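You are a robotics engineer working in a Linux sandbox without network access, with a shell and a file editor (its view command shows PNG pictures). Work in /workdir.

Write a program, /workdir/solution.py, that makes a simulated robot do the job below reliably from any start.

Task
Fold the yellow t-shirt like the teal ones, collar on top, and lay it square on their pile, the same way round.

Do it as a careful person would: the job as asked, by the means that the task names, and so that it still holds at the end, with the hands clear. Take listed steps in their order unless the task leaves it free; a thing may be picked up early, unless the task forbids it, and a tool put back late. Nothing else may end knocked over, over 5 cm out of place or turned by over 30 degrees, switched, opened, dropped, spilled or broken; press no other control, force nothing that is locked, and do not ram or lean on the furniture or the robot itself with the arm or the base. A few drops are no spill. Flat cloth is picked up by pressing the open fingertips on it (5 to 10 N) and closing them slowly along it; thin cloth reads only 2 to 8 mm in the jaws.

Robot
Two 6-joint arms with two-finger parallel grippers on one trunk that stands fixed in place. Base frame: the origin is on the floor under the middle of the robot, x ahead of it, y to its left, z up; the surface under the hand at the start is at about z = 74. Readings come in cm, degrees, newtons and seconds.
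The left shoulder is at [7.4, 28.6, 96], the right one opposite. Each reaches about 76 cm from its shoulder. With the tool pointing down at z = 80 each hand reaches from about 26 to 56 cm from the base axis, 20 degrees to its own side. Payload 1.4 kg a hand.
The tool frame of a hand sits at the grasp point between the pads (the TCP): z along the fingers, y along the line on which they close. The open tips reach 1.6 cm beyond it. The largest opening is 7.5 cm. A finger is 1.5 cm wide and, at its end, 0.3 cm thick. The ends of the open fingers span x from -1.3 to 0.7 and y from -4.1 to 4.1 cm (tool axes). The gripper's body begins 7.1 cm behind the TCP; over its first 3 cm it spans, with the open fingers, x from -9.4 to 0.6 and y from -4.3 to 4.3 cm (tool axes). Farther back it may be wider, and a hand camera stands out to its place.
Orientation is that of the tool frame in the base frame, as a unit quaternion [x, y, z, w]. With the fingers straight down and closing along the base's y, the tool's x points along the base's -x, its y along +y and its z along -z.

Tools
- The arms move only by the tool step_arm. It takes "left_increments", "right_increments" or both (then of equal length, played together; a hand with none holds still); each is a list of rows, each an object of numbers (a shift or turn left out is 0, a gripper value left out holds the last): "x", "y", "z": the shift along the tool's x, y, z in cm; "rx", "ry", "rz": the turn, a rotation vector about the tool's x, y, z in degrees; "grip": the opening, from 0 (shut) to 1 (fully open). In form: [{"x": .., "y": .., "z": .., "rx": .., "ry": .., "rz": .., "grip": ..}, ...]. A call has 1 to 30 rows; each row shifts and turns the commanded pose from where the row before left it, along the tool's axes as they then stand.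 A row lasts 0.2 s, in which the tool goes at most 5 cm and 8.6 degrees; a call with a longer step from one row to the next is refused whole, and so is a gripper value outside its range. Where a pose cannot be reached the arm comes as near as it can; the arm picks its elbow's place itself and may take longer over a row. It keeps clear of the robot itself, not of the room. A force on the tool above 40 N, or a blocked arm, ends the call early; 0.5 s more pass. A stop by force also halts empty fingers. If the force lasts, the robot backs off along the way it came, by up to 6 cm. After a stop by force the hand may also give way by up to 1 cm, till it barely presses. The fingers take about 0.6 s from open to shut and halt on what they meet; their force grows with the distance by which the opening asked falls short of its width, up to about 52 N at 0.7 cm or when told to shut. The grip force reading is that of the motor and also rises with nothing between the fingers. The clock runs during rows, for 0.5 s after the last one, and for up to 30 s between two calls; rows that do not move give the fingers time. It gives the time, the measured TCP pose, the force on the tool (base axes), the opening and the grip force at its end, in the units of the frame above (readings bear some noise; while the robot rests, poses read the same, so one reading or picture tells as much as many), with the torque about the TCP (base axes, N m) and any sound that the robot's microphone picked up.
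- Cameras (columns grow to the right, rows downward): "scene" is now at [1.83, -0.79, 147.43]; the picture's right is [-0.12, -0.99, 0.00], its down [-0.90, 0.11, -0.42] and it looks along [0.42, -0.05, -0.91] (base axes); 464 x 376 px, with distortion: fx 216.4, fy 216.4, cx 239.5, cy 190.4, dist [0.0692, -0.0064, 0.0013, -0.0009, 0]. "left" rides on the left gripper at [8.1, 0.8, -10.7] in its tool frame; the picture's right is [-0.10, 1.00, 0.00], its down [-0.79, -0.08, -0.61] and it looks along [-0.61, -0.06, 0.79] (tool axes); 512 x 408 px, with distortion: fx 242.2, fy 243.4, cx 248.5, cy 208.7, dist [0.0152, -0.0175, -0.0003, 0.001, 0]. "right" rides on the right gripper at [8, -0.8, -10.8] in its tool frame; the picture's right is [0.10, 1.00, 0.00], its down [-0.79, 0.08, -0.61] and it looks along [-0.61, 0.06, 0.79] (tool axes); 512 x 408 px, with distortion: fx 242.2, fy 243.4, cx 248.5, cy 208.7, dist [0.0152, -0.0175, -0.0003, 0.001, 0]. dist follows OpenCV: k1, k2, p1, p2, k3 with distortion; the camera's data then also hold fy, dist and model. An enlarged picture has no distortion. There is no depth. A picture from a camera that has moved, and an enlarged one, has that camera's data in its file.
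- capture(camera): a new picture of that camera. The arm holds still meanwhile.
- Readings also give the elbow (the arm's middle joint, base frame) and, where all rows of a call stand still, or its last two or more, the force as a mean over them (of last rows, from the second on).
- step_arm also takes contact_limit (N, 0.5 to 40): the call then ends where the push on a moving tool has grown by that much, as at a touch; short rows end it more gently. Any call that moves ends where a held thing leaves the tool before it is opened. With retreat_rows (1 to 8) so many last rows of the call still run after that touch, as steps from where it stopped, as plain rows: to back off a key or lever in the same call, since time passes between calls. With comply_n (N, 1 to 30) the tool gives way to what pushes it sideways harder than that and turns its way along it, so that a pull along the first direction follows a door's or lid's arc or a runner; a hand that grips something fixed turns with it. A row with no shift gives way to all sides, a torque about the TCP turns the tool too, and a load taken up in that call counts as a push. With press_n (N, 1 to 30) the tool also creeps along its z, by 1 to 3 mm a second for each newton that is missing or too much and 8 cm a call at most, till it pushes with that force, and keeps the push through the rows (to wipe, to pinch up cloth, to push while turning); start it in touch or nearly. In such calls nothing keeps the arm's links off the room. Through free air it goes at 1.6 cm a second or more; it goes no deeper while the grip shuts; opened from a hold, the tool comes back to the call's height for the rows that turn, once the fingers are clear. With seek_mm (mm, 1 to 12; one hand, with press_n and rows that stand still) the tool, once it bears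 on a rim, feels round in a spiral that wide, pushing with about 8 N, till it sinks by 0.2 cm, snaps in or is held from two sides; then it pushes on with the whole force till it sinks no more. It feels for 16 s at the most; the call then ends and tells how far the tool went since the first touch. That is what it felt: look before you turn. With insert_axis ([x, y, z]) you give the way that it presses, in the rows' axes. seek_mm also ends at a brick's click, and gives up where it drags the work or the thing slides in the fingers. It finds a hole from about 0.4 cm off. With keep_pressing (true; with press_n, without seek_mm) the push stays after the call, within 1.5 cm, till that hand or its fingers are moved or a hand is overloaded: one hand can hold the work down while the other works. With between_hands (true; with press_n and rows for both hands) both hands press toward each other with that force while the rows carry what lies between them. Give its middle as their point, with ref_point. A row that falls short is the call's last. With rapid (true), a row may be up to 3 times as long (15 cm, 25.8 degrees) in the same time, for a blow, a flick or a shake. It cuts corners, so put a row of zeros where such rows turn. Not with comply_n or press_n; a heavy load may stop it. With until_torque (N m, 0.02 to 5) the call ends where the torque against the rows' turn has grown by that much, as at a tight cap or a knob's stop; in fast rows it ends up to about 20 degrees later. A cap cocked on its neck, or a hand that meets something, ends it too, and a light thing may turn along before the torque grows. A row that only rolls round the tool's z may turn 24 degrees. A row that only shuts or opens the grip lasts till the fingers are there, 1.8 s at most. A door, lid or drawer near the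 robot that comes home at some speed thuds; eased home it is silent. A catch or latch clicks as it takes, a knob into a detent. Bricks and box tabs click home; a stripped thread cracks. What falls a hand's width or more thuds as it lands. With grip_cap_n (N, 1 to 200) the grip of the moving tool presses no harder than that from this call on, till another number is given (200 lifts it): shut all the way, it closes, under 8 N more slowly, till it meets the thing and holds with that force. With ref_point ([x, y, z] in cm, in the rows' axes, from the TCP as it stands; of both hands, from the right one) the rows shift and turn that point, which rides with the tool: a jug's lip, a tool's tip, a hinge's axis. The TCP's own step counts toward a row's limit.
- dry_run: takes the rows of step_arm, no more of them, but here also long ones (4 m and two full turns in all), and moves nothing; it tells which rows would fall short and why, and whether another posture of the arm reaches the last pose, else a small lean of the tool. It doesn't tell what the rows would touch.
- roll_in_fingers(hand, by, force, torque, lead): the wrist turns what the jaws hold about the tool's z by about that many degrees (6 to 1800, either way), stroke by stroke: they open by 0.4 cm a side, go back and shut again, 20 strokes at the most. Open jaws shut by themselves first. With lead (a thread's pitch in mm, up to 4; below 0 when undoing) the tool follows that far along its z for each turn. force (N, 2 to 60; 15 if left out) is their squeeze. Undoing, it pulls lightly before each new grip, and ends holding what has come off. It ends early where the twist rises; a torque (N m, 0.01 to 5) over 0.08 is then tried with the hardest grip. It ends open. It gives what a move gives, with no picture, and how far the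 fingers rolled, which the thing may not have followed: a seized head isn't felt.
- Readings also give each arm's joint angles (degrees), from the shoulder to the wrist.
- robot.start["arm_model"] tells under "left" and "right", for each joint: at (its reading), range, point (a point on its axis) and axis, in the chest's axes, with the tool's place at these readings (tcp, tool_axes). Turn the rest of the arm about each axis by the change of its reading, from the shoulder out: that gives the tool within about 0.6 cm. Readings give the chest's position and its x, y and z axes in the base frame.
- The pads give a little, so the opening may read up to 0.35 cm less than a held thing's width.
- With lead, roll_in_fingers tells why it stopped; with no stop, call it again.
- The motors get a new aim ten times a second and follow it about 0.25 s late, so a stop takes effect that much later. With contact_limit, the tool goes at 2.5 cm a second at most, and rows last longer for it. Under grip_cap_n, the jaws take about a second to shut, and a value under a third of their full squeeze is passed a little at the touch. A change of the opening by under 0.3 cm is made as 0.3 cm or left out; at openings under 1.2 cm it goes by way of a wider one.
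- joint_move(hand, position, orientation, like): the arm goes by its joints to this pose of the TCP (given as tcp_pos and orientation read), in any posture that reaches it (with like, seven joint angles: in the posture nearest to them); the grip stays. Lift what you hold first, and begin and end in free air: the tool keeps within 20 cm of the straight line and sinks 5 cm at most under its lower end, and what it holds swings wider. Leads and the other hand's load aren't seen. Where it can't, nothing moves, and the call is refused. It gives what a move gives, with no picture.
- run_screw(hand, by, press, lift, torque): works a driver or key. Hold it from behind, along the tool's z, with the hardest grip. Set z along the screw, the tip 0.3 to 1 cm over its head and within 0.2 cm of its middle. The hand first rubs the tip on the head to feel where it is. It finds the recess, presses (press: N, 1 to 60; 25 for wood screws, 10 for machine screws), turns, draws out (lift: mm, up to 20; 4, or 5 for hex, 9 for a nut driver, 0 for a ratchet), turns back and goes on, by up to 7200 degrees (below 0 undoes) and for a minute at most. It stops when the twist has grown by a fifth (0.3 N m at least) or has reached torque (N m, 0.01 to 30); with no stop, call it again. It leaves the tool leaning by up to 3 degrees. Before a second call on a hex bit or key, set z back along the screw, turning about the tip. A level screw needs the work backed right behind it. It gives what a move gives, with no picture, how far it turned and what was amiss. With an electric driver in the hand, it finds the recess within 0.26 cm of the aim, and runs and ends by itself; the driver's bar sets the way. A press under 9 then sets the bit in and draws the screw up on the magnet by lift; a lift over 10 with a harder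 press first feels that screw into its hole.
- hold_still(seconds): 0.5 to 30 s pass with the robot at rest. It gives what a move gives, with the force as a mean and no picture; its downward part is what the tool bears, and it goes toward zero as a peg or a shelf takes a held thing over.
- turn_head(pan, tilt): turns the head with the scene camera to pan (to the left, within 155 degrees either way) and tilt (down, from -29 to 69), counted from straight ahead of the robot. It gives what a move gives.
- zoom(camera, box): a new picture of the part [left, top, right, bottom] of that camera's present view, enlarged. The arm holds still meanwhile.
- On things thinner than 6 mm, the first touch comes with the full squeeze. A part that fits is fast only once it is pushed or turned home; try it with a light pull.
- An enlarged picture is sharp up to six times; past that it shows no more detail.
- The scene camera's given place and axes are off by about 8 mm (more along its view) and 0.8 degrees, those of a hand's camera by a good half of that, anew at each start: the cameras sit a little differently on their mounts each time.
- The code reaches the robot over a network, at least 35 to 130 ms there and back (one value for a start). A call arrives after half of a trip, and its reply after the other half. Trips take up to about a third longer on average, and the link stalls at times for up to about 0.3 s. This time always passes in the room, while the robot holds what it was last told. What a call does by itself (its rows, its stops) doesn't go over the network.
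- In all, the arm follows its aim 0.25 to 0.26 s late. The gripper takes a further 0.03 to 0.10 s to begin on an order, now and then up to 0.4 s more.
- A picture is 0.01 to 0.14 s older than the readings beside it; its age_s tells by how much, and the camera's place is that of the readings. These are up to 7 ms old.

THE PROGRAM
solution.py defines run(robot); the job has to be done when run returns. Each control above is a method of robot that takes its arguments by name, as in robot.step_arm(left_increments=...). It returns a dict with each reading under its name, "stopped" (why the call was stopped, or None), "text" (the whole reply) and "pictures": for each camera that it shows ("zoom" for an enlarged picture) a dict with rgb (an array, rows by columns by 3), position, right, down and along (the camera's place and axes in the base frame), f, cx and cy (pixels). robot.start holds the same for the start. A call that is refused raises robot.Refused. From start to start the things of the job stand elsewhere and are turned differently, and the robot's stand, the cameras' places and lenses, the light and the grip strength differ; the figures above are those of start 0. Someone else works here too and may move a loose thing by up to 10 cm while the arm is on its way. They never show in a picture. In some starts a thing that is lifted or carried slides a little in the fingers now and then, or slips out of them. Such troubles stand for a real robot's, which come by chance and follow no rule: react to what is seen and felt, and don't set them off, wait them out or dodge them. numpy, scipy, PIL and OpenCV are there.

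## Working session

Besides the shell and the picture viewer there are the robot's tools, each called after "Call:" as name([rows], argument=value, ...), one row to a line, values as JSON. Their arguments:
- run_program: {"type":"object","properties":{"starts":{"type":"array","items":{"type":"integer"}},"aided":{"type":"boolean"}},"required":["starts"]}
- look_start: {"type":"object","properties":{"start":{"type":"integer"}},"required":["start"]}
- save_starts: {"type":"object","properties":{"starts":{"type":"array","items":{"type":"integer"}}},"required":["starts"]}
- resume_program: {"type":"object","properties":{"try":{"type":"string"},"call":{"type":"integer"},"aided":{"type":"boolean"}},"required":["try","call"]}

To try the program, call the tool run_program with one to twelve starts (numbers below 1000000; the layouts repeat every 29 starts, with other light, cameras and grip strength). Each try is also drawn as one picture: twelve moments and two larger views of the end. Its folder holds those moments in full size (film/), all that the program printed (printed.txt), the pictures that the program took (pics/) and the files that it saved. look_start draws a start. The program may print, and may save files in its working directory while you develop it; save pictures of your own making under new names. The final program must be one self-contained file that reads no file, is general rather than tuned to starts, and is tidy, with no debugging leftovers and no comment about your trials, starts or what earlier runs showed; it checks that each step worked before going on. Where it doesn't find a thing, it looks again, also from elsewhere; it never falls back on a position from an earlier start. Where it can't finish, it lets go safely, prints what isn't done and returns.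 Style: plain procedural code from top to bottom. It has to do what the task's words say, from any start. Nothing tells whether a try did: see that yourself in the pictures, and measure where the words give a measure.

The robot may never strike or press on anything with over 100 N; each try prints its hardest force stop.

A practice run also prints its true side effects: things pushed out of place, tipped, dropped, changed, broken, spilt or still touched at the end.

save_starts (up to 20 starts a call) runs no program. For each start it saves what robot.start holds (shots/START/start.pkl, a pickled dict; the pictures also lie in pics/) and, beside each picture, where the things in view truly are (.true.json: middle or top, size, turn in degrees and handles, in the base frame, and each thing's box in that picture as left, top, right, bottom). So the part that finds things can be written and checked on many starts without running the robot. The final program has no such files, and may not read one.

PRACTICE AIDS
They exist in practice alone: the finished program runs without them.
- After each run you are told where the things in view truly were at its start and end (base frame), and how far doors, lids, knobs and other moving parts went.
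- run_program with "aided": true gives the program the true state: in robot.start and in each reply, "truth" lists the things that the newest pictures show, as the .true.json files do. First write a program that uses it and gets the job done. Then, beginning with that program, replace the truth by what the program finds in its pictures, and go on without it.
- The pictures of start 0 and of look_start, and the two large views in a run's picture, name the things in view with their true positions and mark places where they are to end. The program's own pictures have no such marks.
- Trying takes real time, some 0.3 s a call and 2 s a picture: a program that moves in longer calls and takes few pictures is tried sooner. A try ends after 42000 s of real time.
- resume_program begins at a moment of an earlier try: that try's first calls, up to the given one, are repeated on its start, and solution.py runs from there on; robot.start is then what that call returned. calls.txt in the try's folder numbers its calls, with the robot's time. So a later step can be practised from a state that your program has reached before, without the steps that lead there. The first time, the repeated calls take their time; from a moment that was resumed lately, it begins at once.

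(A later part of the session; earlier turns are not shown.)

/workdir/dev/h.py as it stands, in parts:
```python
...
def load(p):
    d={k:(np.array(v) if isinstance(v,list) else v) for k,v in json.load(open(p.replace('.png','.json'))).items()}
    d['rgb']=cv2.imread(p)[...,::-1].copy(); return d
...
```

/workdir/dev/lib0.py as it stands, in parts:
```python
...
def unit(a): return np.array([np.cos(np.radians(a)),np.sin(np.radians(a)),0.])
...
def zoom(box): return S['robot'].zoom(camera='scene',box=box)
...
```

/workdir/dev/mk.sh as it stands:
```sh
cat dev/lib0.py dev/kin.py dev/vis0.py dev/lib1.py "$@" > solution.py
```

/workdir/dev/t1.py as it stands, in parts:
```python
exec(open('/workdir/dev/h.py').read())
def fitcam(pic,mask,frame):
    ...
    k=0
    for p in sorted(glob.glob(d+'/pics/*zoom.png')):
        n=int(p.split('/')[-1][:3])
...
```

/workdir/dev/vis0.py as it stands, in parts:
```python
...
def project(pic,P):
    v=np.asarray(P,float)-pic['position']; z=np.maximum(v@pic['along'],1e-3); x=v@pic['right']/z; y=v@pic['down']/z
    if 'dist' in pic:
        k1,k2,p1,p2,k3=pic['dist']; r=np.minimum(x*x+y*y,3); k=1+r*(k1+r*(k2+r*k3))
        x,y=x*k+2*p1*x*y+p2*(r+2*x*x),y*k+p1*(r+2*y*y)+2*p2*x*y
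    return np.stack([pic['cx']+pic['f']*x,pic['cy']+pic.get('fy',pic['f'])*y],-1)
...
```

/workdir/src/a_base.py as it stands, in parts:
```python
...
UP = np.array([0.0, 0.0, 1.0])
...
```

View /workdir/pics/ends055.png

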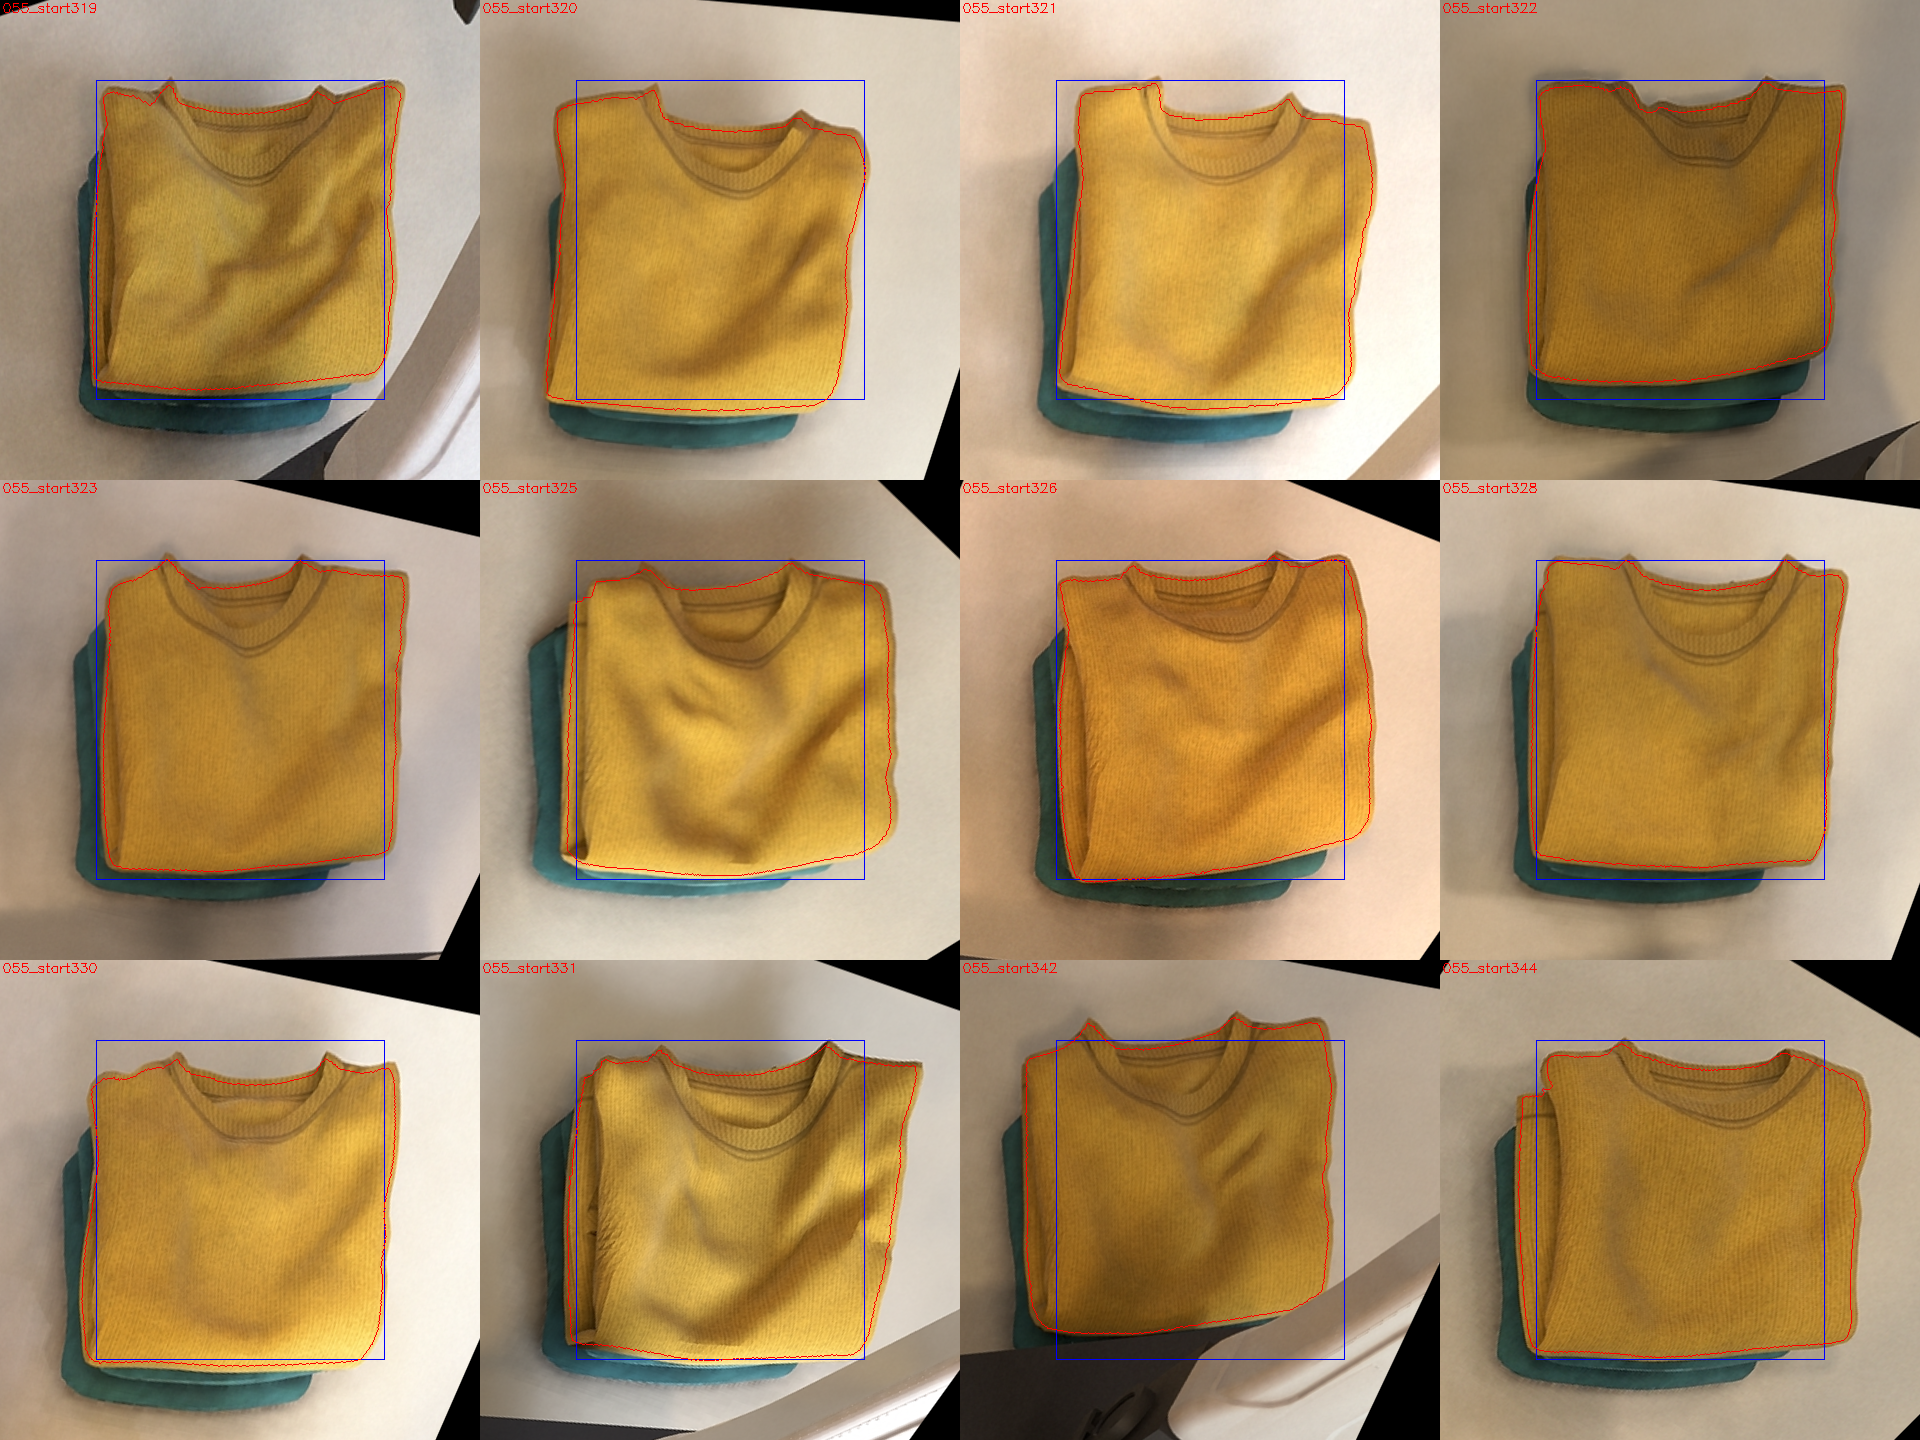

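```bash
cd /workdir && sed -n 338,562p solution.py
```

```text
    if mask.sum() < 1500:
        raise Trouble("the cloth is not in view")
    anchor = np.array([35.0, 0.0])
    shape = filled(corners + anchor)
    field, middle = distance_field(shape), cells(shape).mean(0) - anchor
    rim = cells(mask & ~ndimage.binary_erosion(mask))[::3]
    weight = 1 - 0.8 * sample(state["hidden"].astype(float), rim)

    def beyond(guess):
        return sample(field, local((guess[:2], guess[2]), rim) + anchor) + CELL / 2

    def misfit(guess, scale):
        off = beyond(guess)
        scale = np.where(off > 0, 2 * scale, scale)
        return np.where(off > 0, 1, weight) * off / np.sqrt(1 + (off / scale) ** 2)

    fits = []
    for heading in headings:
        guess = [*(place((cells(mask).mean(0), heading), *-middle) if origin is None else origin)[:2], heading]
        for scale in (4, 1.5, 0.6) if origin is None else (1.5, 0.6):
            fit = optimize.least_squares(misfit, guess, args=(scale,), x_scale=[1, 1, 3], max_nfev=25)
            guess = fit.x
        fits.append(fit)
    best = min(fits, key=lambda fit: fit.cost).x
    frame = place((best, 0), 0, 0), best[2]
    edge = np.array([place(frame, u, v) for u, v in cells(shape & ~ndimage.binary_erosion(shape))[::3] - anchor])
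    return frame, np.mean(np.abs(sample(distance_field(mask), edge)) < 1.2), np.percentile(beyond(best), 99)


def was_moved(picture, colour, mask, height):
    """Whether the picture shows cloth of that colour beside its known footprint."""
    shown = ndimage.binary_opening(on_map(picture, colours(picture)[colour], height) & ~state["hidden"], iterations=2)
    beside = distance_field(mask)
    return np.sum(shown & (beside > (3 if colour == "teal" else 1.5)) & (beside < 11.5)) * CELL**2 > 6


def find_pile():
    """Frame of the pile; the right arm moves on while it hides too much of it."""
    for spot in dict.fromkeys([state["clear"], *CLEAR_SPOTS]):
        park(right=spot)
        try:
            mask = find("teal", (1.5, 3.0))
            frame, seen, excess = fit_outline(mask, outline(FOLDED), (-25, 0, 25))
        except Trouble:
            continue
        if seen > 0.6 and excess < 2:
            whole = filled(np.array([place(frame, u, v)[:2] for u, v in outline(FOLDED)]))
            state.update(pile=mask | whole, clear=spot)
            return frame
    raise Trouble("the pile is not in view")


def mount_error(picture, pose, gap):
    """How far a hand camera sits from its given place (tool axes), from where it shows the fingertips."""
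    tip, axes = pose
    bright = np.log(cv2.GaussianBlur(picture["rgb"][..., 0].astype("f4"), (0, 0), 0.8) + 10)
    bright += 0.4 * colours(picture)["yellow"].astype("f4")
    score, kernel, fade = 0, np.ones((7, 7), "u1"), np.exp(-np.arange(41) / 14)[:, None]
    for s in (-1, 1):
        wedge = np.zeros((41, 61), "u1")
        cv2.fillPoly(wedge, [np.array([[30 + s * a, b] for a, b in ((-2, 10), (-5, 22), (-4, 40), (20, 40), (2, 10))])], 1)
        outer, inner = (cv2.dilate(wedge, kernel) - wedge) * fade, (wedge - cv2.erode(wedge, kernel)) * fade
        u, v = project(picture, tip + axes @ [0.9, s * (gap / 2 + 0.15), 0])
        patch = cv2.getRectSubPix(bright, (111, 91), (u, v + 10))
        match = cv2.matchTemplate(patch, (outer / outer.sum() - inner / inner.sum()).astype("f4"), cv2.TM_CCORR)
        score = score + ndimage.maximum_filter(match, 3)
    down, right = np.array(np.unravel_index(np.argmax(cv2.GaussianBlur(score, (0, 0), 1.5)), score.shape)) - 25
    depth = (tip - picture["position"]) @ picture["along"]
    return -axes.T @ (right * np.array(picture["right"]) + down * np.array(picture["down"])) * depth / picture["f"]


def rim_pixels(picture, pose, gap):
    """Pixels of a hand camera's picture where the yellow cloth borders on the table."""
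    tip, axes = pose
    masks = colours(picture)
    labels, _ = ndimage.label(ndimage.binary_opening(masks["yellow"], iterations=2))
    cloth = ndimage.binary_fill_holes((np.bincount(labels.ravel()) > 1500)[labels] & (labels > 0))
    table = ndimage.binary_dilation(ndimage.binary_opening(masks["pale"], iterations=3), iterations=5)
    rim = (cloth & ~ndimage.binary_erosion(cloth, border_value=1) & table).astype("u1")
    finger = np.array([[1.3, -0.4, 0.3], [1.3, 0.7, 0.3], [-0.7, -0.4, 0.3], [-4.7, -0.4, -6.6], [0.3, -0.5, -6.6], [0.3, 4, -6.6], [-4.7, 4, -6.6]])
    for s in (-1, 1):
        corners = project(picture, tip + (finger + [0, gap / 2, 0]) * [1, s, 1] @ axes.T)
        cv2.fillConvexPoly(rim, cv2.convexHull(corners.astype("i4")), 0)
    rim[int(project(picture, tip - 6.1 * axes[:, 2])[1]):] = 0
    return np.argwhere(rim)[::3, ::-1]


def locate_hand(hand, mask, height):
    """Update the offset between a hand's readings and the map, by laying its camera's view on the map."""
    picture = dict(state["robot"].capture(camera=hand)["pictures"][hand])
    (tip, axes), gap = measured(hand), reading(hand, "finger_gap")
    state["mounts"][hand].append(mount_error(picture, (tip, axes), gap))
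    picture["position"] = picture["position"] + axes @ np.median(state["mounts"][hand], axis=0)
    pixels = rim_pixels(picture, (tip, axes), gap)
    if len(pixels) < 30:
        return
    field = distance_field(mask)

    def hits(error, rays):
        tilt = turn(error[3:])
        eye, rays = tip + error[:3] + tilt @ (picture["position"] - tip), rays @ tilt.T
        return eye + rays * (TABLE + height - eye[2]) / np.minimum(rays[:, 2:], -0.05)

    rays = rays_of(picture, pixels)
    reach = np.linalg.norm((hits(np.zeros(6), rays) - tip)[:, :2], axis=1)
    rays, noise = rays[reach < 28], 0.15 + 0.015 * reach[reach < 28]
    if len(rays) < 30:
        return
    expected, spread = np.r_[state["offset"][hand], 0, 0, 0], np.array([1.2, 1.2, 0.4, 2.5, 2.5, 3])

    def misfit(error, scale):
        off = sample(field, hits(error, rays)) / noise / scale
        return np.r_[0.5 * scale * np.sign(off) * np.sqrt(np.log1p(off**2)), (error - expected) / spread * max(1, scale / 2)]

    error = expected
    for scale in (8, 3, 1.5):
        error = optimize.least_squares(misfit, error, args=(scale,), x_scale=spread, max_nfev=20).x
    share = np.mean(np.abs(sample(field, hits(error, rays))) < 2 * noise)
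    if share > 0.7 and np.abs((error - expected) / spread).max() < 3.2:
        state["offset"][hand] = np.array([error[0], error[1], 0.0])


# ---------------------------------------------------------- handling cloth


def on_readings(poses):
    """Poses on the map as the hands have to read them."""
    return {hand: within_reach(hand, tip - state["offset"][hand], axes) for hand, (tip, axes) in poses.items()}


def tip_on_map(hand):
    return measured(hand)[0] + state["offset"][hand]


def crowding():
    """How much closer to each other the hands read than they are; the robot keeps them apart by its readings."""
    return (state["offset"]["left"] - state["offset"]["right"])[1]


def press_on(mask, spots, opening, force, height=0.4):
    """Hover over spots on the cloth, see that it still lies there, and press the fingertips on it."""
    play(route([on_readings(shifted(spots, rise * UP)) for rise in (8, 4.5)], opening))
    if was_moved(zoom_on(cells(mask).mean(0), 30), "yellow", mask, height):
        raise Trouble("the shirt was moved")
    for hand in spots:
        locate_hand(hand, mask, height)
    down = on_readings({hand: (tip + (0.3 + abs(axes[2, 0])) * UP, axes) for hand, (tip, axes) in spots.items()})
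    play(route([shifted(down, 2 * UP), down], step=1.5))
    for _ in range(3):
        before = {hand: measured(hand)[0][2] for hand in spots}
        play({hand: [pose] * 3 for hand, pose in aims(spots).items()}, press_n=force)
        if all(reading(hand, "wrist_force")[2] > 0.6 * force or before[hand] - measured(hand)[0][2] < 0.1 for hand in spots):
            return
    raise Trouble("the fingertips did not meet the cloth")


def slide(hands, frame, goal, force=2.5):
    """Take the cloth under the fingertips along the table from one frame to another.

    Fingers that come toward the shoulder tip that way, so that the soft wrist does not trail."""
    def pose(hand, t):
        tip, axes = state["aim"][hand]
        pivot, rotation = frame[0] - state["offset"][hand], turn((goal[1] - frame[1]) * t * UP)
        moved = pivot + (goal[0] - frame[0]) * t + rotation @ (tip - pivot) + 0.25 * UP
        inward = np.linalg.norm(tip - SHOULDER[hand]) - np.linalg.norm(moved - SHOULDER[hand])
        return within_reach(hand, moved, rotation @ axes @ turn([0, np.clip(1.8 * inward, 0, 16), 0]))

    travel = max(np.linalg.norm(pose(hand, 1)[0] - pose(hand, 0)[0]) for hand in hands)
    steps = fractions(int(max(abs(goal[1] - frame[1]) / 6.5, travel / 1.2)) + 2) * (1 + 0.3 / max(travel, 3))
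    play({hand: [pose(hand, t) for t in steps] for hand in hands}, press_n=force)
    play(route([{hand: (tip + [0, SIDE[hand], 4.5], axes) for hand, (tip, axes) in aims(hands).items()}], step=3))


def pinch(mask, grips, opening, bite, **options):
    """Pinch up the cloth; each grip is a point on its edge, the way inward and the tool's axes."""
    spots = {hand: (edge + inward * (bite - opening / 2), axes) for hand, (edge, inward, axes) in grips.items()}
    press_on(mask, spots, opening, 7, **options)
    gaps = [*(opening + (1 - opening) * fractions(int((opening - 1) / 0.7))), 0.0]
    play({hand: [(tip + grips[hand][1] * (opening - gap) / 2, axes, gap) for gap in gaps]
          for hand, (tip, axes) in aims(grips).items()}, press_n=7)
    check_hold(grips)


def check_hold(hands):
    for hand in hands:
        if reading(hand, "finger_gap") < 0.08:
            raise Trouble(f"the {hand} hand holds no cloth")


def carry(paths):
    """Run paths with cloth in the fingers, and see that it is still there."""
    play(paths, leeway=3)
    check_hold(paths)


def stroke_off(poses, onward, opening, sweep):
    """Open the fingers and stroke the held edge flat; sweep lists how far onward and up they go."""
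    play({hand: [(*within_reach(hand, tip + ahead * onward + rise * UP, axes), opening) for ahead, rise in sweep]
          for hand, (tip, axes) in poses.items()})


def clear_of_pile(frame, points, margin, most):
    """The frame, moved to the left until these points of it keep their distance from the pile."""
    field = distance_field(state["pile"])
    for shift in np.arange(0, most + 0.1, 0.5):
        moved = frame[0] + [0, shift, 0], frame[1]
        if sample(field, np.array([place(moved, u, v) for u, v in points])).min() > margin:
            break
    return moved


def ahead_of_robot(x):
    return np.array([x, 0, TABLE]) + np.mean(list(state["offset"].values()), axis=0)


# -------------------------------------------------------------- side folds


def square_up(mask, frame, corners):
    """Slide the shirt to the middle, hem toward the robot; tells whether it had to be moved."""
    def goal():
        return clear_of_pile((ahead_of_robot(44), 0.0), corners - [20, 0], 5.5, 4)

    centre = place(frame, 20, 0)
    shift = goal()[0] - centre
```

```bash
cd /workdir && cat dev/h.py dev/sheet.py; ls runs/055_start331/pics | grep png | tr '\n' ' '; grep -n DBG src/*.py | cut -c1-220
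```

```text
import json,glob,os,sys
os.chdir('/workdir')
for f in ('a_base','dbg','b_move','c_see'): exec(open(f'src/{f}.py').read())
note=print
def keep(*a,**k): pass
def load(p):
    d={k:(np.array(v) if isinstance(v,list) else v) for k,v in json.load(open(p.replace('.png','.json'))).items()}
    d['rgb']=cv2.imread(p)[...,::-1].copy(); return d
def top(pic,x0,x1,y0,y1,z=74.3,s=10,grid=5):
    X,Y=np.meshgrid(x1-np.arange(int((x1-x0)*s))/s,y1-np.arange(int((y1-y0)*s))/s,indexing='ij')
    uv=project(pic,np.stack([X,Y,X*0+z],-1)).astype('f4')
    im=cv2.remap(pic['rgb'],uv[...,0],uv[...,1],cv2.INTER_CUBIC)
    if grid:
        for x in range(int(np.ceil(x0/grid))*grid,int(x1)+1,grid):
            r=min(int((x1-x)*s),im.shape[0]-1); im[r,::4]=(0,0,255); cv2.putText(im,str(x),(0,r),0,.35,(255,0,0))
        for y in range(int(np.ceil(y0/grid))*grid,int(y1)+1,grid):
            c=min(int((y1-y)*s),im.shape[1]-1); im[::4,c]=(0,0,255); cv2.putText(im,str(y),(c,10),0,.35,(255,0,0))
    return im
def shot(s):
    st=pickle.load(open(f'shots/{s}/start.pkl','rb'))
    tj=json.load(open(f'shots/{s}/pics/000_scene.true.json')); tj=tj if isinstance(tj,list) else tj.get('things',tj)
    pile=[(np.array(t['centre']),t['yaw']+90) for t in tj if 'size' in t and t['centre'][2]>76]
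    y=[t for t in tj if 'neck' in t][0]; o=np.mean(y['own_corners'][:2],0)
    return st,(o,heading_of(np.array(y['neck'])-o)),pile[0] if pile else None
import sys,glob
from PIL import Image,ImageDraw
# usage: sheet.py cols run:lo:hi[:kind] ...
cols=int(sys.argv[1]); f=[]
for a in sys.argv[2:]:
    a=a.split(':'); d=sorted(glob.glob('runs/*'+a[0]))[-1]; lo=int(a[1]) if len(a)>1 and a[1] else 1; hi=int(a[2]) if len(a)>2 and a[2] else 9999; k=a[3] if len(a)>3 else ''
    f+=[p for p in sorted(glob.glob(d+'/pics/*'+k+'.png')) if lo<=int(p.split('/')[-1].split('_')[0])<=hi]
w=min(1800//cols,600); h=w*408//512
W=Image.new('RGB',(w*cols,h*((len(f)+cols-1)//cols)))
for i,p in enumerate(f):
    im=Image.open(p).convert('RGB'); s=min(w/im.width,h/im.height)
    im=im.resize((int(im.width*s),int(im.height*s)),Image.LANCZOS); ImageDraw.Draw(im).text((3,3),p[5:].replace('/pics',''),fill=(255,0,0))
    W.paste(im,(w*(i%cols),h*(i//cols)))
W.save('pics/a.png'); print(len(f))
000_left.png 000_right.png 000_scene.png 003_scene.png 004_zoom.png 006_scene.png 007_zoom.png 008_scene.png 009_zoom.png 011_zoom.png 012_left.png 021_scene.png 022_zoom.png 023_scene.png 024_zoom.png 026_zoom.png 027_right.png 036_scene.png 037_zoom.png 038_scene.png 039_zoom.png 041_zoom.png 042_left.png 043_right.png 051_scene.png 052_zoom.png 054_zoom.png 055_left.png 056_right.png 064_scene.png 065_zoom.png 067_zoom.png 068_left.png 069_right.png 076_zoom.png 081_scene.png 082_zoom.png 084_scene.png 085_zoom.png 086_scene.png 087_zoom.png 089_zoom.png 090_right.png 098_scene.png 099_zoom.png 100_scene.png 101_zoom.png 103_zoom.png 104_right.png 109_zoom.png 111_zoom.png 113_zoom.png 115_zoom.png 120_scene.png 121_zoom.png 125_scene.png 126_zoom.png src/b_move.py:34:        log(part)  #DBG
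src/c_see.py:185:        note("   pile", frame[0].round(1), "%.1f seen %.2f excess %.1f" % (frame[1], seen, excess))  #DBG
src/c_see.py:259:    note("   locate", hand, error.round(2), "share %.2f" % share, len(rays), state["mounts"][hand][-1].round(2))  #DBG
src/c_see.py:260:    keep("loc", picture=picture, tip=tip, axes=axes, gap=gap, mask=mask, height=height, error=error, expected=expected, hand=hand)  #DBG
src/d_hand.py:31:            cap(*spots)  #DBG
src/d_hand.py:50:    cap(*hands)  #DBG
src/d_hand.py:61:    cap(*grips)  #DBG
src/dbg.py:2:import time, pickle, sys, traceback  #DBG
src/e_steps.py:52:    truth()  #DBG
src/e_steps.py:60:    note("   after seen %.2f excess %.1f" % (seen, excess)); truth()  #DBG
src/e_steps.py:62:        note("   widths", [extent(local(frame, cells(mask)), 1, u - 1, u + 1).round(1) for u in (3, 12, 20, 34)])  #DBG
src/e_steps.py:68:    note("   before", frame[0].round(1), "%.1f seen %.2f excess %.1f" % (frame[1], seen, excess))  #DBG
src/e_steps.py:82:    note("   strip", frame[0].round(1), "%.1f seen %.2f excess %.1f" % (frame[1], seen, excess)); truth()  #DBG
src/e_steps.py:103:    note("   half", frame[0].round(1), "%.1f length %.1f" % (frame[1], _)); truth()  #DBG
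src/e_steps.py:130:    note("   hem %.1f aside %.1f" % (hem, aside), extent(lying, 1, hem - 5, hem - 1.5), shoulders); truth(); cap(*HANDS)  #DBG
src/e_steps.py:135:    zoom_on(place(frame, 12, 0), 16); cap(*HANDS)  #DBG
src/e_steps.py:163:        note("   packet length %.1f" % length)  #DBG
src/e_steps.py:167:    note("   packet", frame[0].round(1), "%.1f seen %.2f excess %.1f" % (frame[1], seen, excess)); truth()  #DBG
src/e_steps.py:197:    note("   trailing v %.1f turn %.1f near %.1f far %.1f" % (middle, np.degrees(np.arctan(slope)), near, far)); truth()  #DBG
src/e_steps.py:235:    note("   twist %.1f v %.1f along %.1f" % (twist, v, along), *np.round(lags, 1)); cap("right")  #DBG
src/e_steps.py:237:    zoom_on(target[0], 18); cap("right"); truth()  #DBG
src/e_steps.py:249:    for dv in (-2, 2): play(route([{'right': within_reach('right', place(frame, -4, dv, 22), tool(frame[1]))}], 7.5)); state['robot'].zoom(camera='right', box=[70, 0, 430, 290])  #DBG
src/e_steps.py:257:        note("   laid %.1f %.1f %.1f" % (u, v, skew))  #DBG
src/e_steps.py:289:    note("   shortfall %.3f seen %.2f" % (shortfall, seen))  #DBG
src/e_steps.py:323:            checkpoint([s[0] for s in STEPS].index(name))  #DBG
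src/e_steps.py:328:            note("TROUBLE", name, trouble); cap("scene", *HANDS)  #DBG
src/e_steps.py:342:        if skipped(number): continue  #DBG
```

```bash
cd /workdir && cat > dev/seq.py <<'P'
# last zooms of a tidy run in the pile's frame: seq.py run:x,y,yaw ...
exec(open('/workdir/dev/h.py').read())
rows=[]
for a in sys.argv[1:]:
    a=a.split(':'); d=sorted(glob.glob('runs/*'+a[0]))[-1]; x,y,w=map(float,a[1].split(',')); fr=(np.array([x,y,74]),w+90)
    zs=sorted(glob.glob(d+'/pics/*zoom.png')); row=[]
    for p,vc,z in zip([zs[-8],*zs[-5:]],(25,13,6,0,0,0),(1.5,4,6,7,5.2,5.2)):
        pic=load(p); s=10; U,V=np.meshgrid(15-np.arange(30*s)/s,vc+15-np.arange(30*s)/s,indexing='ij')
        uv=project(pic,fr[0]+U[...,None]*unit(fr[1])+V[...,None]*unit(fr[1]+90)+z*UP).astype('f4'); im=cv2.remap(pic['rgb'],uv[...,0],uv[...,1],cv2.INTER_LINEAR)
        cv2.putText(im,d[-3:]+' '+p[-12:-9],(2,12),0,.45,(255,0,0)); row.append(im)
    rows.append(np.hstack(row))
cv2.imwrite('pics/a.png',np.vstack(rows)[...,::-1])
P
python3 dev/seq.py 055_start331:32.2,-47.7,-86 055_start344:44.9,-40.9,-73 055_start325:44.4,-46.3,-61 055_start328:36.9,-34.3,-96 055_start323:33.3,-35.0,-92
```

```text
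(no output)
```

View /workdir/pics/a.png

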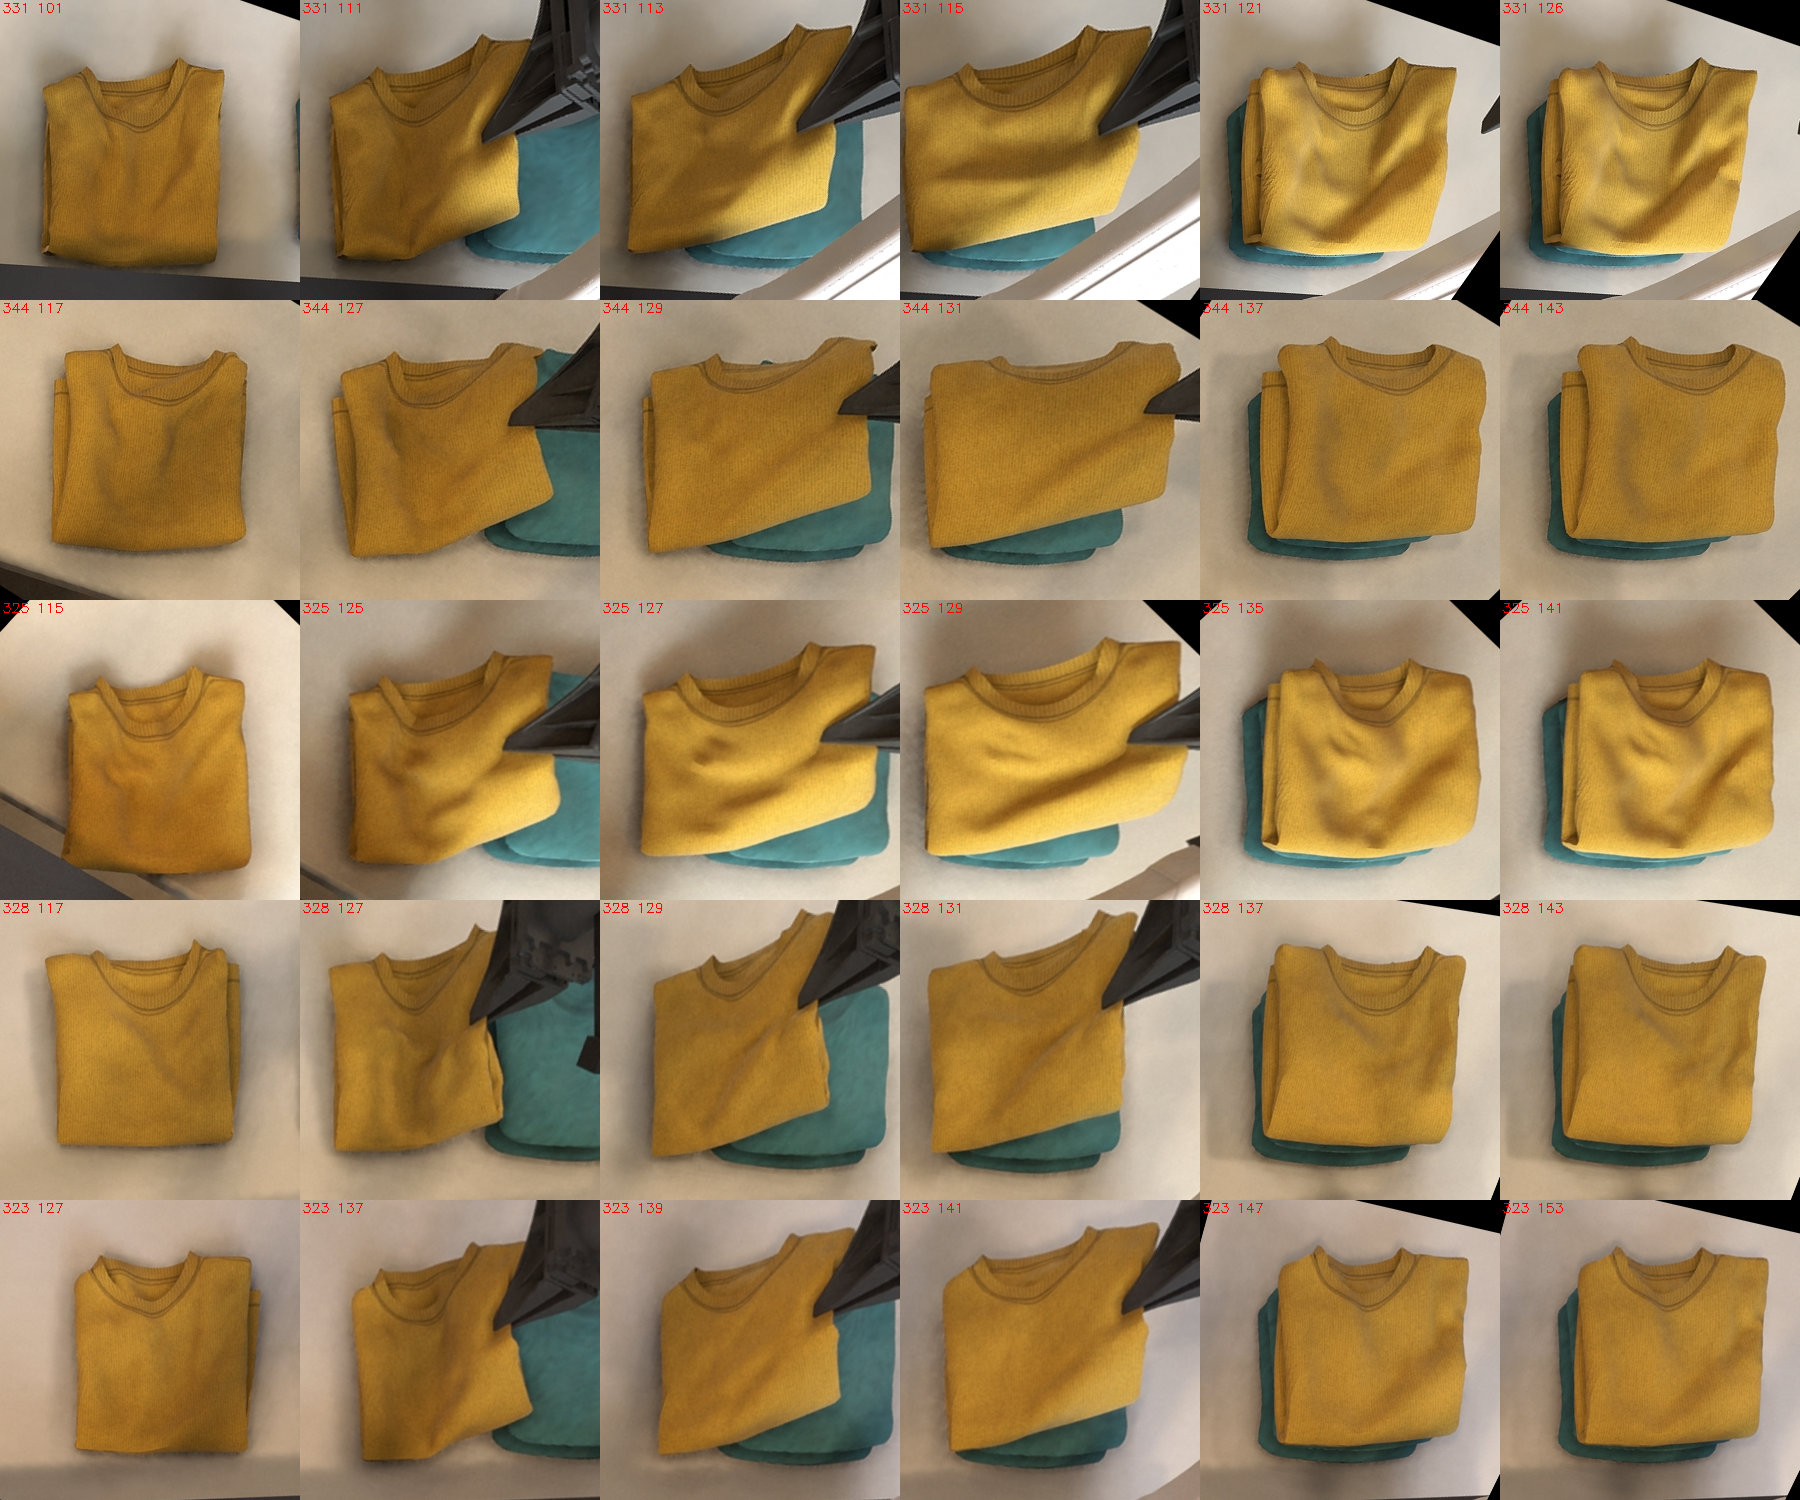

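```bash
cd /workdir && cat src/dbg.py | cut -c1-260; cat mk.sh; ls runs/053_start270 runs/052_* | head -40; cat runs/053_start270/log.txt | cut -c1-200 | grep -v "locate" | head -70
```

```text
import time, pickle, sys, traceback  #DBG
np.set_printoptions(suppress=True)
T0 = time.time()
def note(*a):
    with open('log.txt', 'a') as f: print(*a, file=f)
def keep(name, **k):
    state['n'] = state.get('n', 0) + 1
    pickle.dump(k, open('k%02d_%s.pkl' % (state['n'], name), 'wb'))
def log(part):
    r = state['reading']; tag = sys._getframe(2).f_code.co_name
    for h, path in part.items():
        p, R = measured(h)
        note('%5.0f %5.1f' % (time.time() - T0, r['clock']), tag, h[0], p.round(2), 'err', (p - path[-1][0]).round(2), '%.1fdeg' % np.linalg.norm(turn_between(R, path[-1][1])), 'F', r[h + '_wrist_force'], 'gap', r[h + '_finger_gap'], r[h + '_finger_force'], r[
    for l in r['text'].split('\n'):
        if not l.startswith(('clock', 'left', 'right', 'chest', 'head')): note('     >', l)
def truth():
    for t in state['reading'].get('truth', []):
        note('   truth', {k: v for k, v in t.items() if k in ('centre', 'top_z', 'own_corners', 'neck', 'yaw', 'size', 'turn')})
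def cap(*cs):
    for c in cs: state['robot'].capture(camera=c)
RESUME = None
STOP = 9
def checkpoint(number):
    small = {k: state[k] for k in state if k not in ('robot', 'reading', 'aim', 'scene', 'hidden', 'n')}
    c = state['reading']['clock']
    note('== step %d at %.1f' % (number, c))
    import zlib
    open('state_%05.1f_%d.z' % (c, number), 'wb').write(zlib.compress(pickle.dumps((number, small))))
def skipped(number):
    if number >= STOP: return True
    if RESUME is None: return False
    import zlib, base64
    first, small = pickle.loads(zlib.decompress(base64.b64decode(RESUME)))
    if number == first: state.update(small)
    return number < first

# sh mk.sh [state file to resume from]
cd /workdir; cat src/a_base.py src/dbg.py src/b_move.py src/c_see.py src/d_hand.py src/e_steps.py > solution.py
[ -n "$1" ] && echo "RESUME = '$(base64 -w0 $1)'" >> solution.py
python3 -m py_compile solution.py
runs/052_start235:
calls.txt
film.png
k01_loc.pkl
k02_loc.pkl
k03_loc.pkl
k04_loc.pkl
k05_loc.pkl
k06_loc.pkl
k07_loc.pkl
k08_loc.pkl
k09_loc.pkl
k10_loc.pkl
k11_loc.pkl
k12_loc.pkl
log.txt
printed.txt
solution.py
state_001.3_0.z
state_006.7_1.z
state_019.0_1.z
state_035.9_1.z
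state_035.9_2.z
state_052.1_2.z
state_052.1_3.z
state_067.6_3.z
state_082.3_3.z
state_102.2_3.z
state_102.2_4.z
state_116.8_4.z
state_137.1_4.z
state_148.9_4.z

runs/052_start237:
calls.txt
film.png
k01_loc.pkl
k02_loc.pkl
k03_loc.pkl
k04_loc.pkl
== step 0 at 1.3
   13   4.2 park l [32.97 33.02 91.  ] err [-0.03  0.02 -0.  ] 0.3deg F [1.0, 0.6, 0.1] gap 7.5 0.0 
   13   4.2 park r [ 29.94 -55.11  91.09] err [-0.06 -0.11  0.09] 0.3deg F [-1.7, 1.9, -0.2] gap 7.5 0.2 
   pile [ 36.7 -32.5  74. ] -6.4 seen 1.00 excess 0.5
   22   6.8 park r [ 33.08 -28.88  90.98] err [ 0.08  0.12 -0.02] 0.3deg F [0.0, 0.2, -0.3] gap 7.5 0.0 
   shortfall -0.007 seen 0.89
== step 1 at 6.8
   after seen 0.46 excess 11.7
   truth {'centre': [38.0, 7.5, 74.2], 'top_z': 74.8, 'own_corners': [[16.7, -6.5, 74.2], [18.3, 23.5, 74.2], [49.3, 29.9, 74.3], [46.9, -16.0, 74.3]], 'neck': [56.0, 6.5, 74.2]}
   truth {'centre': [36.9, -34.3, 77.0], 'size': [18.0, 19.9, 2.0], 'yaw': -96.0}
   truth {'centre': [36.2, -33.7, 75.0], 'size': [18.0, 19.9, 2.0], 'yaw': -99.0}
   before [16.8  9.9 74. ] -2.1 seen 0.84 excess 0.3
   38  10.2 press_on l [42.3  21.01 78.82] err [0.13 0.02 0.12] 0.4deg F [0.2, 0.0, 0.2] gap 2.97 0.1 
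   38  10.2 press_on r [41.24 -3.03 78.83] err [-0.03 -0.04  0.13] 0.2deg F [0.5, -0.5, 1.5] gap 2.94 0.2 
   58  12.0 press_on l [42.59 19.08 74.83] err [-0.05 -0.12  0.07] 0.3deg F [-0.5, -0.3, 0.8] gap 2.97 0.1 
   58  12.0 press_on r [41.31 -3.68 74.77] err [-0.12  0.02  0.01] 0.4deg F [-0.8, 0.0, 0.3] gap 2.94 0.1 
  110  13.2 press_on l [42.62 19.12 74.31] err [-0.02 -0.07 -0.45] 0.2deg F [-2.0, 0.5, 2.2] gap 2.94 0.0 
  110  13.2 press_on r [41.39 -3.68 74.55] err [-0.05  0.03 -0.21] 0.5deg F [-2.4, -1.1, 7.1] gap 2.94 0.0 
  166  14.3 press_on l [42.65 19.08 74.24] err [-0.13 -0.07  0.05] 0.4deg F [-2.2, 0.5, 6.1] gap 2.94 0.0 
  166  14.3 press_on r [41.41 -3.7  74.56] err [-0.2  -0.04  0.48] 0.5deg F [-1.0, -1.7, 7.2] gap 2.94 0.0 
  285  17.1 slide l [49.36 11.14 74.42] err [-0.17 -0.04  0.33] 0.3deg F [-2.2, 0.5, 1.2] gap 2.97 0.3 
  285  17.1 slide r [ 48.95 -11.43  74.66] err [-0.22  0.19  0.33] 0.6deg F [-1.9, -0.6, 1.8] gap 2.97 0.0 
  318  18.1 slide l [49.34 12.22 78.7 ] err [-0.12  0.02 -0.15] 0.3deg F [0.4, -0.3, -0.6] gap 2.97 0.1 
  318  18.1 slide r [ 48.93 -12.59  78.89] err [-0.18  0.05 -0.17] 0.3deg F [0.0, -0.1, -0.8] gap 2.94 0.2 
  325  20.3 park l [33.   32.97 90.9 ] err [-0.   -0.03 -0.1 ] 0.3deg F [1.9, 0.3, 0.3] gap 2.97 0.0 
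  325  20.3 park r [ 33.11 -28.95  91.02] err [0.11 0.05 0.02] 0.6deg F [1.5, 0.2, -0.4] gap 2.94 0.1 
== step 1 at 20.3
   after seen 0.49 excess 8.2
   truth {'centre': [44.9, -0.1, 74.2], 'top_z': 74.8, 'own_corners': [[24.2, -14.6, 74.2], [25.0, 15.5, 74.2], [54.9, 22.7, 74.2], [54.6, -23.2, 74.1]], 'neck': [62.8, -0.3, 74.2]}
   truth {'centre': [36.9, -34.3, 77.0], 'size': [18.0, 19.9, 2.0], 'yaw': -96.0}
   truth {'centre': [36.2, -33.7, 75.0], 'size': [18.0, 19.9, 2.0], 'yaw': -99.0}
   before [23.9  1.9 74. ] -0.2 seen 1.00 excess 0.1
  336  22.8 press_on l [52.75 21.79 78.83] err [-0.   -0.18  0.13] 0.6deg F [1.7, -0.4, 0.3] gap 3.25 0.1 
  348  24.4 press_on l [52.67 21.68 74.7 ] err [-0.06 -0.02  0.09] 0.2deg F [-3.1, -0.4, 0.2] gap 3.25 0.0 
  375  25.6 press_on l [52.7  21.74 74.1 ] err [-0.02  0.03 -0.51] 0.4deg F [-3.1, 1.3, 6.6] gap 3.25 0.1 
  429  27.0 pinch l [53.39 20.49 74.09] err [-0.26  0.1   0.45] 0.8deg F [-3.1, 2.3, 7.7] gap 0.31 47.8 
  559  30.5 carry l [54.16 -0.66 76.8 ] err [-0.03  0.07  0.1 ] 0.4deg F [1.4, -1.0, -0.8] gap 0.31 48.1 
   truth {'centre': [44.9, -2.4, 74.5], 'top_z': 78.5, 'own_corners': [[24.3, -14.6, 74.2], [25.2, 6.9, 74.7], [55.5, 0.6, 78.5], [55.0, -22.8, 74.2]], 'neck': [62.7, 0.3, 74.2]}
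   truth {'centre': [36.9, -34.3, 77.0], 'size': [18.0, 19.9, 2.0], 'yaw': -96.0}
   truth {'centre': [36.2, -33.7, 75.0], 'size': [18.0, 19.9, 2.0], 'yaw': -99.0}
  630  32.8 stroke_off l [54.11 -3.74 83.52] err [-0.06 -0.01 -0.18] 0.1deg F [-1.8, 1.4, -0.3] gap 2.3 0.1 
  638  35.6 park l [32.97 32.86 91.  ] err [-0.03 -0.14  0.  ] 0.3deg F [1.4, -0.3, 0.6] gap 2.3 0.3 
== step 1 at 35.6
   after seen 1.00 excess 0.0
   truth {'centre': [44.9, -2.4, 74.4], 'top_z': 76.2, 'own_corners': [[24.3, -14.6, 74.2], [25.2, 6.9, 74.7], [55.2, -4.6, 75.6], [55.0, -22.8, 74.2]], 'neck': [62.7, 0.3, 74.2]}
   truth {'centre': [36.9, -34.3, 77.0], 'size': [18.0, 19.9, 2.0], 'yaw': -96.0}
   truth {'centre': [36.2, -33.7, 75.0], 'size': [18.0, 19.9, 2.0], 'yaw': -99.0}
   widths [array([-15.1,   8.2]), array([-15.1,   8.2]), array([-14.9,   8.2]), array([-17.7,   9. ])]
== step 2 at 35.6
   after seen 0.49 excess 7.5
   truth {'centre': [44.9, -2.4, 74.4], 'top_z': 76.2, 'own_corners': [[24.3, -14.6, 74.2], [25.2, 6.9, 74.7], [55.2, -4.6, 75.6], [55.0, -22.8, 74.2]], 'neck': [62.7, 0.3, 74.2]}
   truth {'centre': [36.9, -34.3, 77.0], 'size': [18.0, 19.9, 2.0], 'yaw': -96.0}
   truth {'centre': [36.2, -33.7, 75.0], 'size': [18.0, 19.9, 2.0], 'yaw': -99.0}
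   before [23.9  2.  74. ] 0.4 seen 1.00 excess 0.0
  649  38.2 press_on r [ 52.6  -20.42  78.88] err [0.1  0.17 0.18] 0.4deg F [0.4, -0.1, 0.4] gap 3.25 0.1 
  664  39.8 press_on r [ 52.89 -21.44  74.59] err [-0.14  0.07 -0.02] 0.2deg F [-1.8, -0.8, 0.0] gap 3.25 0.1 
  701  41.0 press_on r [ 52.91 -21.42  74.37] err [-0.12  0.09 -0.24] 0.3deg F [-2.6, -1.0, 7.8] gap 3.25 0.0 
  766  42.9 pinch r [ 53.32 -20.41  74.27] err [-0.62 -0.22  0.44] 1.2deg F [-3.1, -1.7, 6.6] gap 0.34 12.8 
  869  46.4 carry r [54.35  0.33 76.69] err [-0.13  0.   -0.01] 0.4deg F [-1.5, -1.3, 0.7] gap 0.34 12.6 
   truth {'centre': [45.1, -0.4, 74.8], 'top_z': 77.8, 'own_corners': [[25.0, -6.1, 74.7], [25.4, 6.8, 74.7], [54.9, -5.1, 75.5], [56.0, -0.9, 77.7]], 'neck': [62.7, -1.0, 74.2]}
   truth {'centre': [36.2, -33.7, 75.0], 'size': [18.0, 19.9, 2.0], 'yaw': -99.0}
   truth {'centre': [36.9, -34.3, 77.0], 'size': [18.0, 19.9, 2.0], 'yaw': -96.0}
  936  48.7 stroke_off r [54.42  3.35 83.47] err [-0.04  0.03 -0.23] 0.3deg F [0.1, -0.5, -0.7] gap 2.35 0.0 
  944  51.5 park r [ 33.13 -29.07  91.04] err [ 0.13 -0.07  0.04] 0.2deg F [2.2, -0.5, 0.2] gap 2.35 0.1 
== step 2 at 51.5
   after seen 0.87 excess 0.0
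   truth {'centre': [45.0, -0.5, 74.7], 'top_z': 76.6, 'own_corners': [[24.9, -6.2, 74.7], [25.4, 6.8, 74.7], [54.9, -5.3, 75.3], [55.7, 2.4, 76.0]], 'neck': [62.7, -1.0, 74.2]}
   truth {'centre': [36.9, -34.3, 77.0], 'size': [18.0, 19.9, 2.0], 'yaw': -96.0}
   truth {'centre': [36.2, -33.7, 75.0], 'size': [18.0, 19.9, 2.0], 'yaw': -99.0}
   widths [array([-7.6,  9.1]), array([-7.7,  9.2]), array([-8.3,  9. ]), array([-9. ,  9.1])]
```

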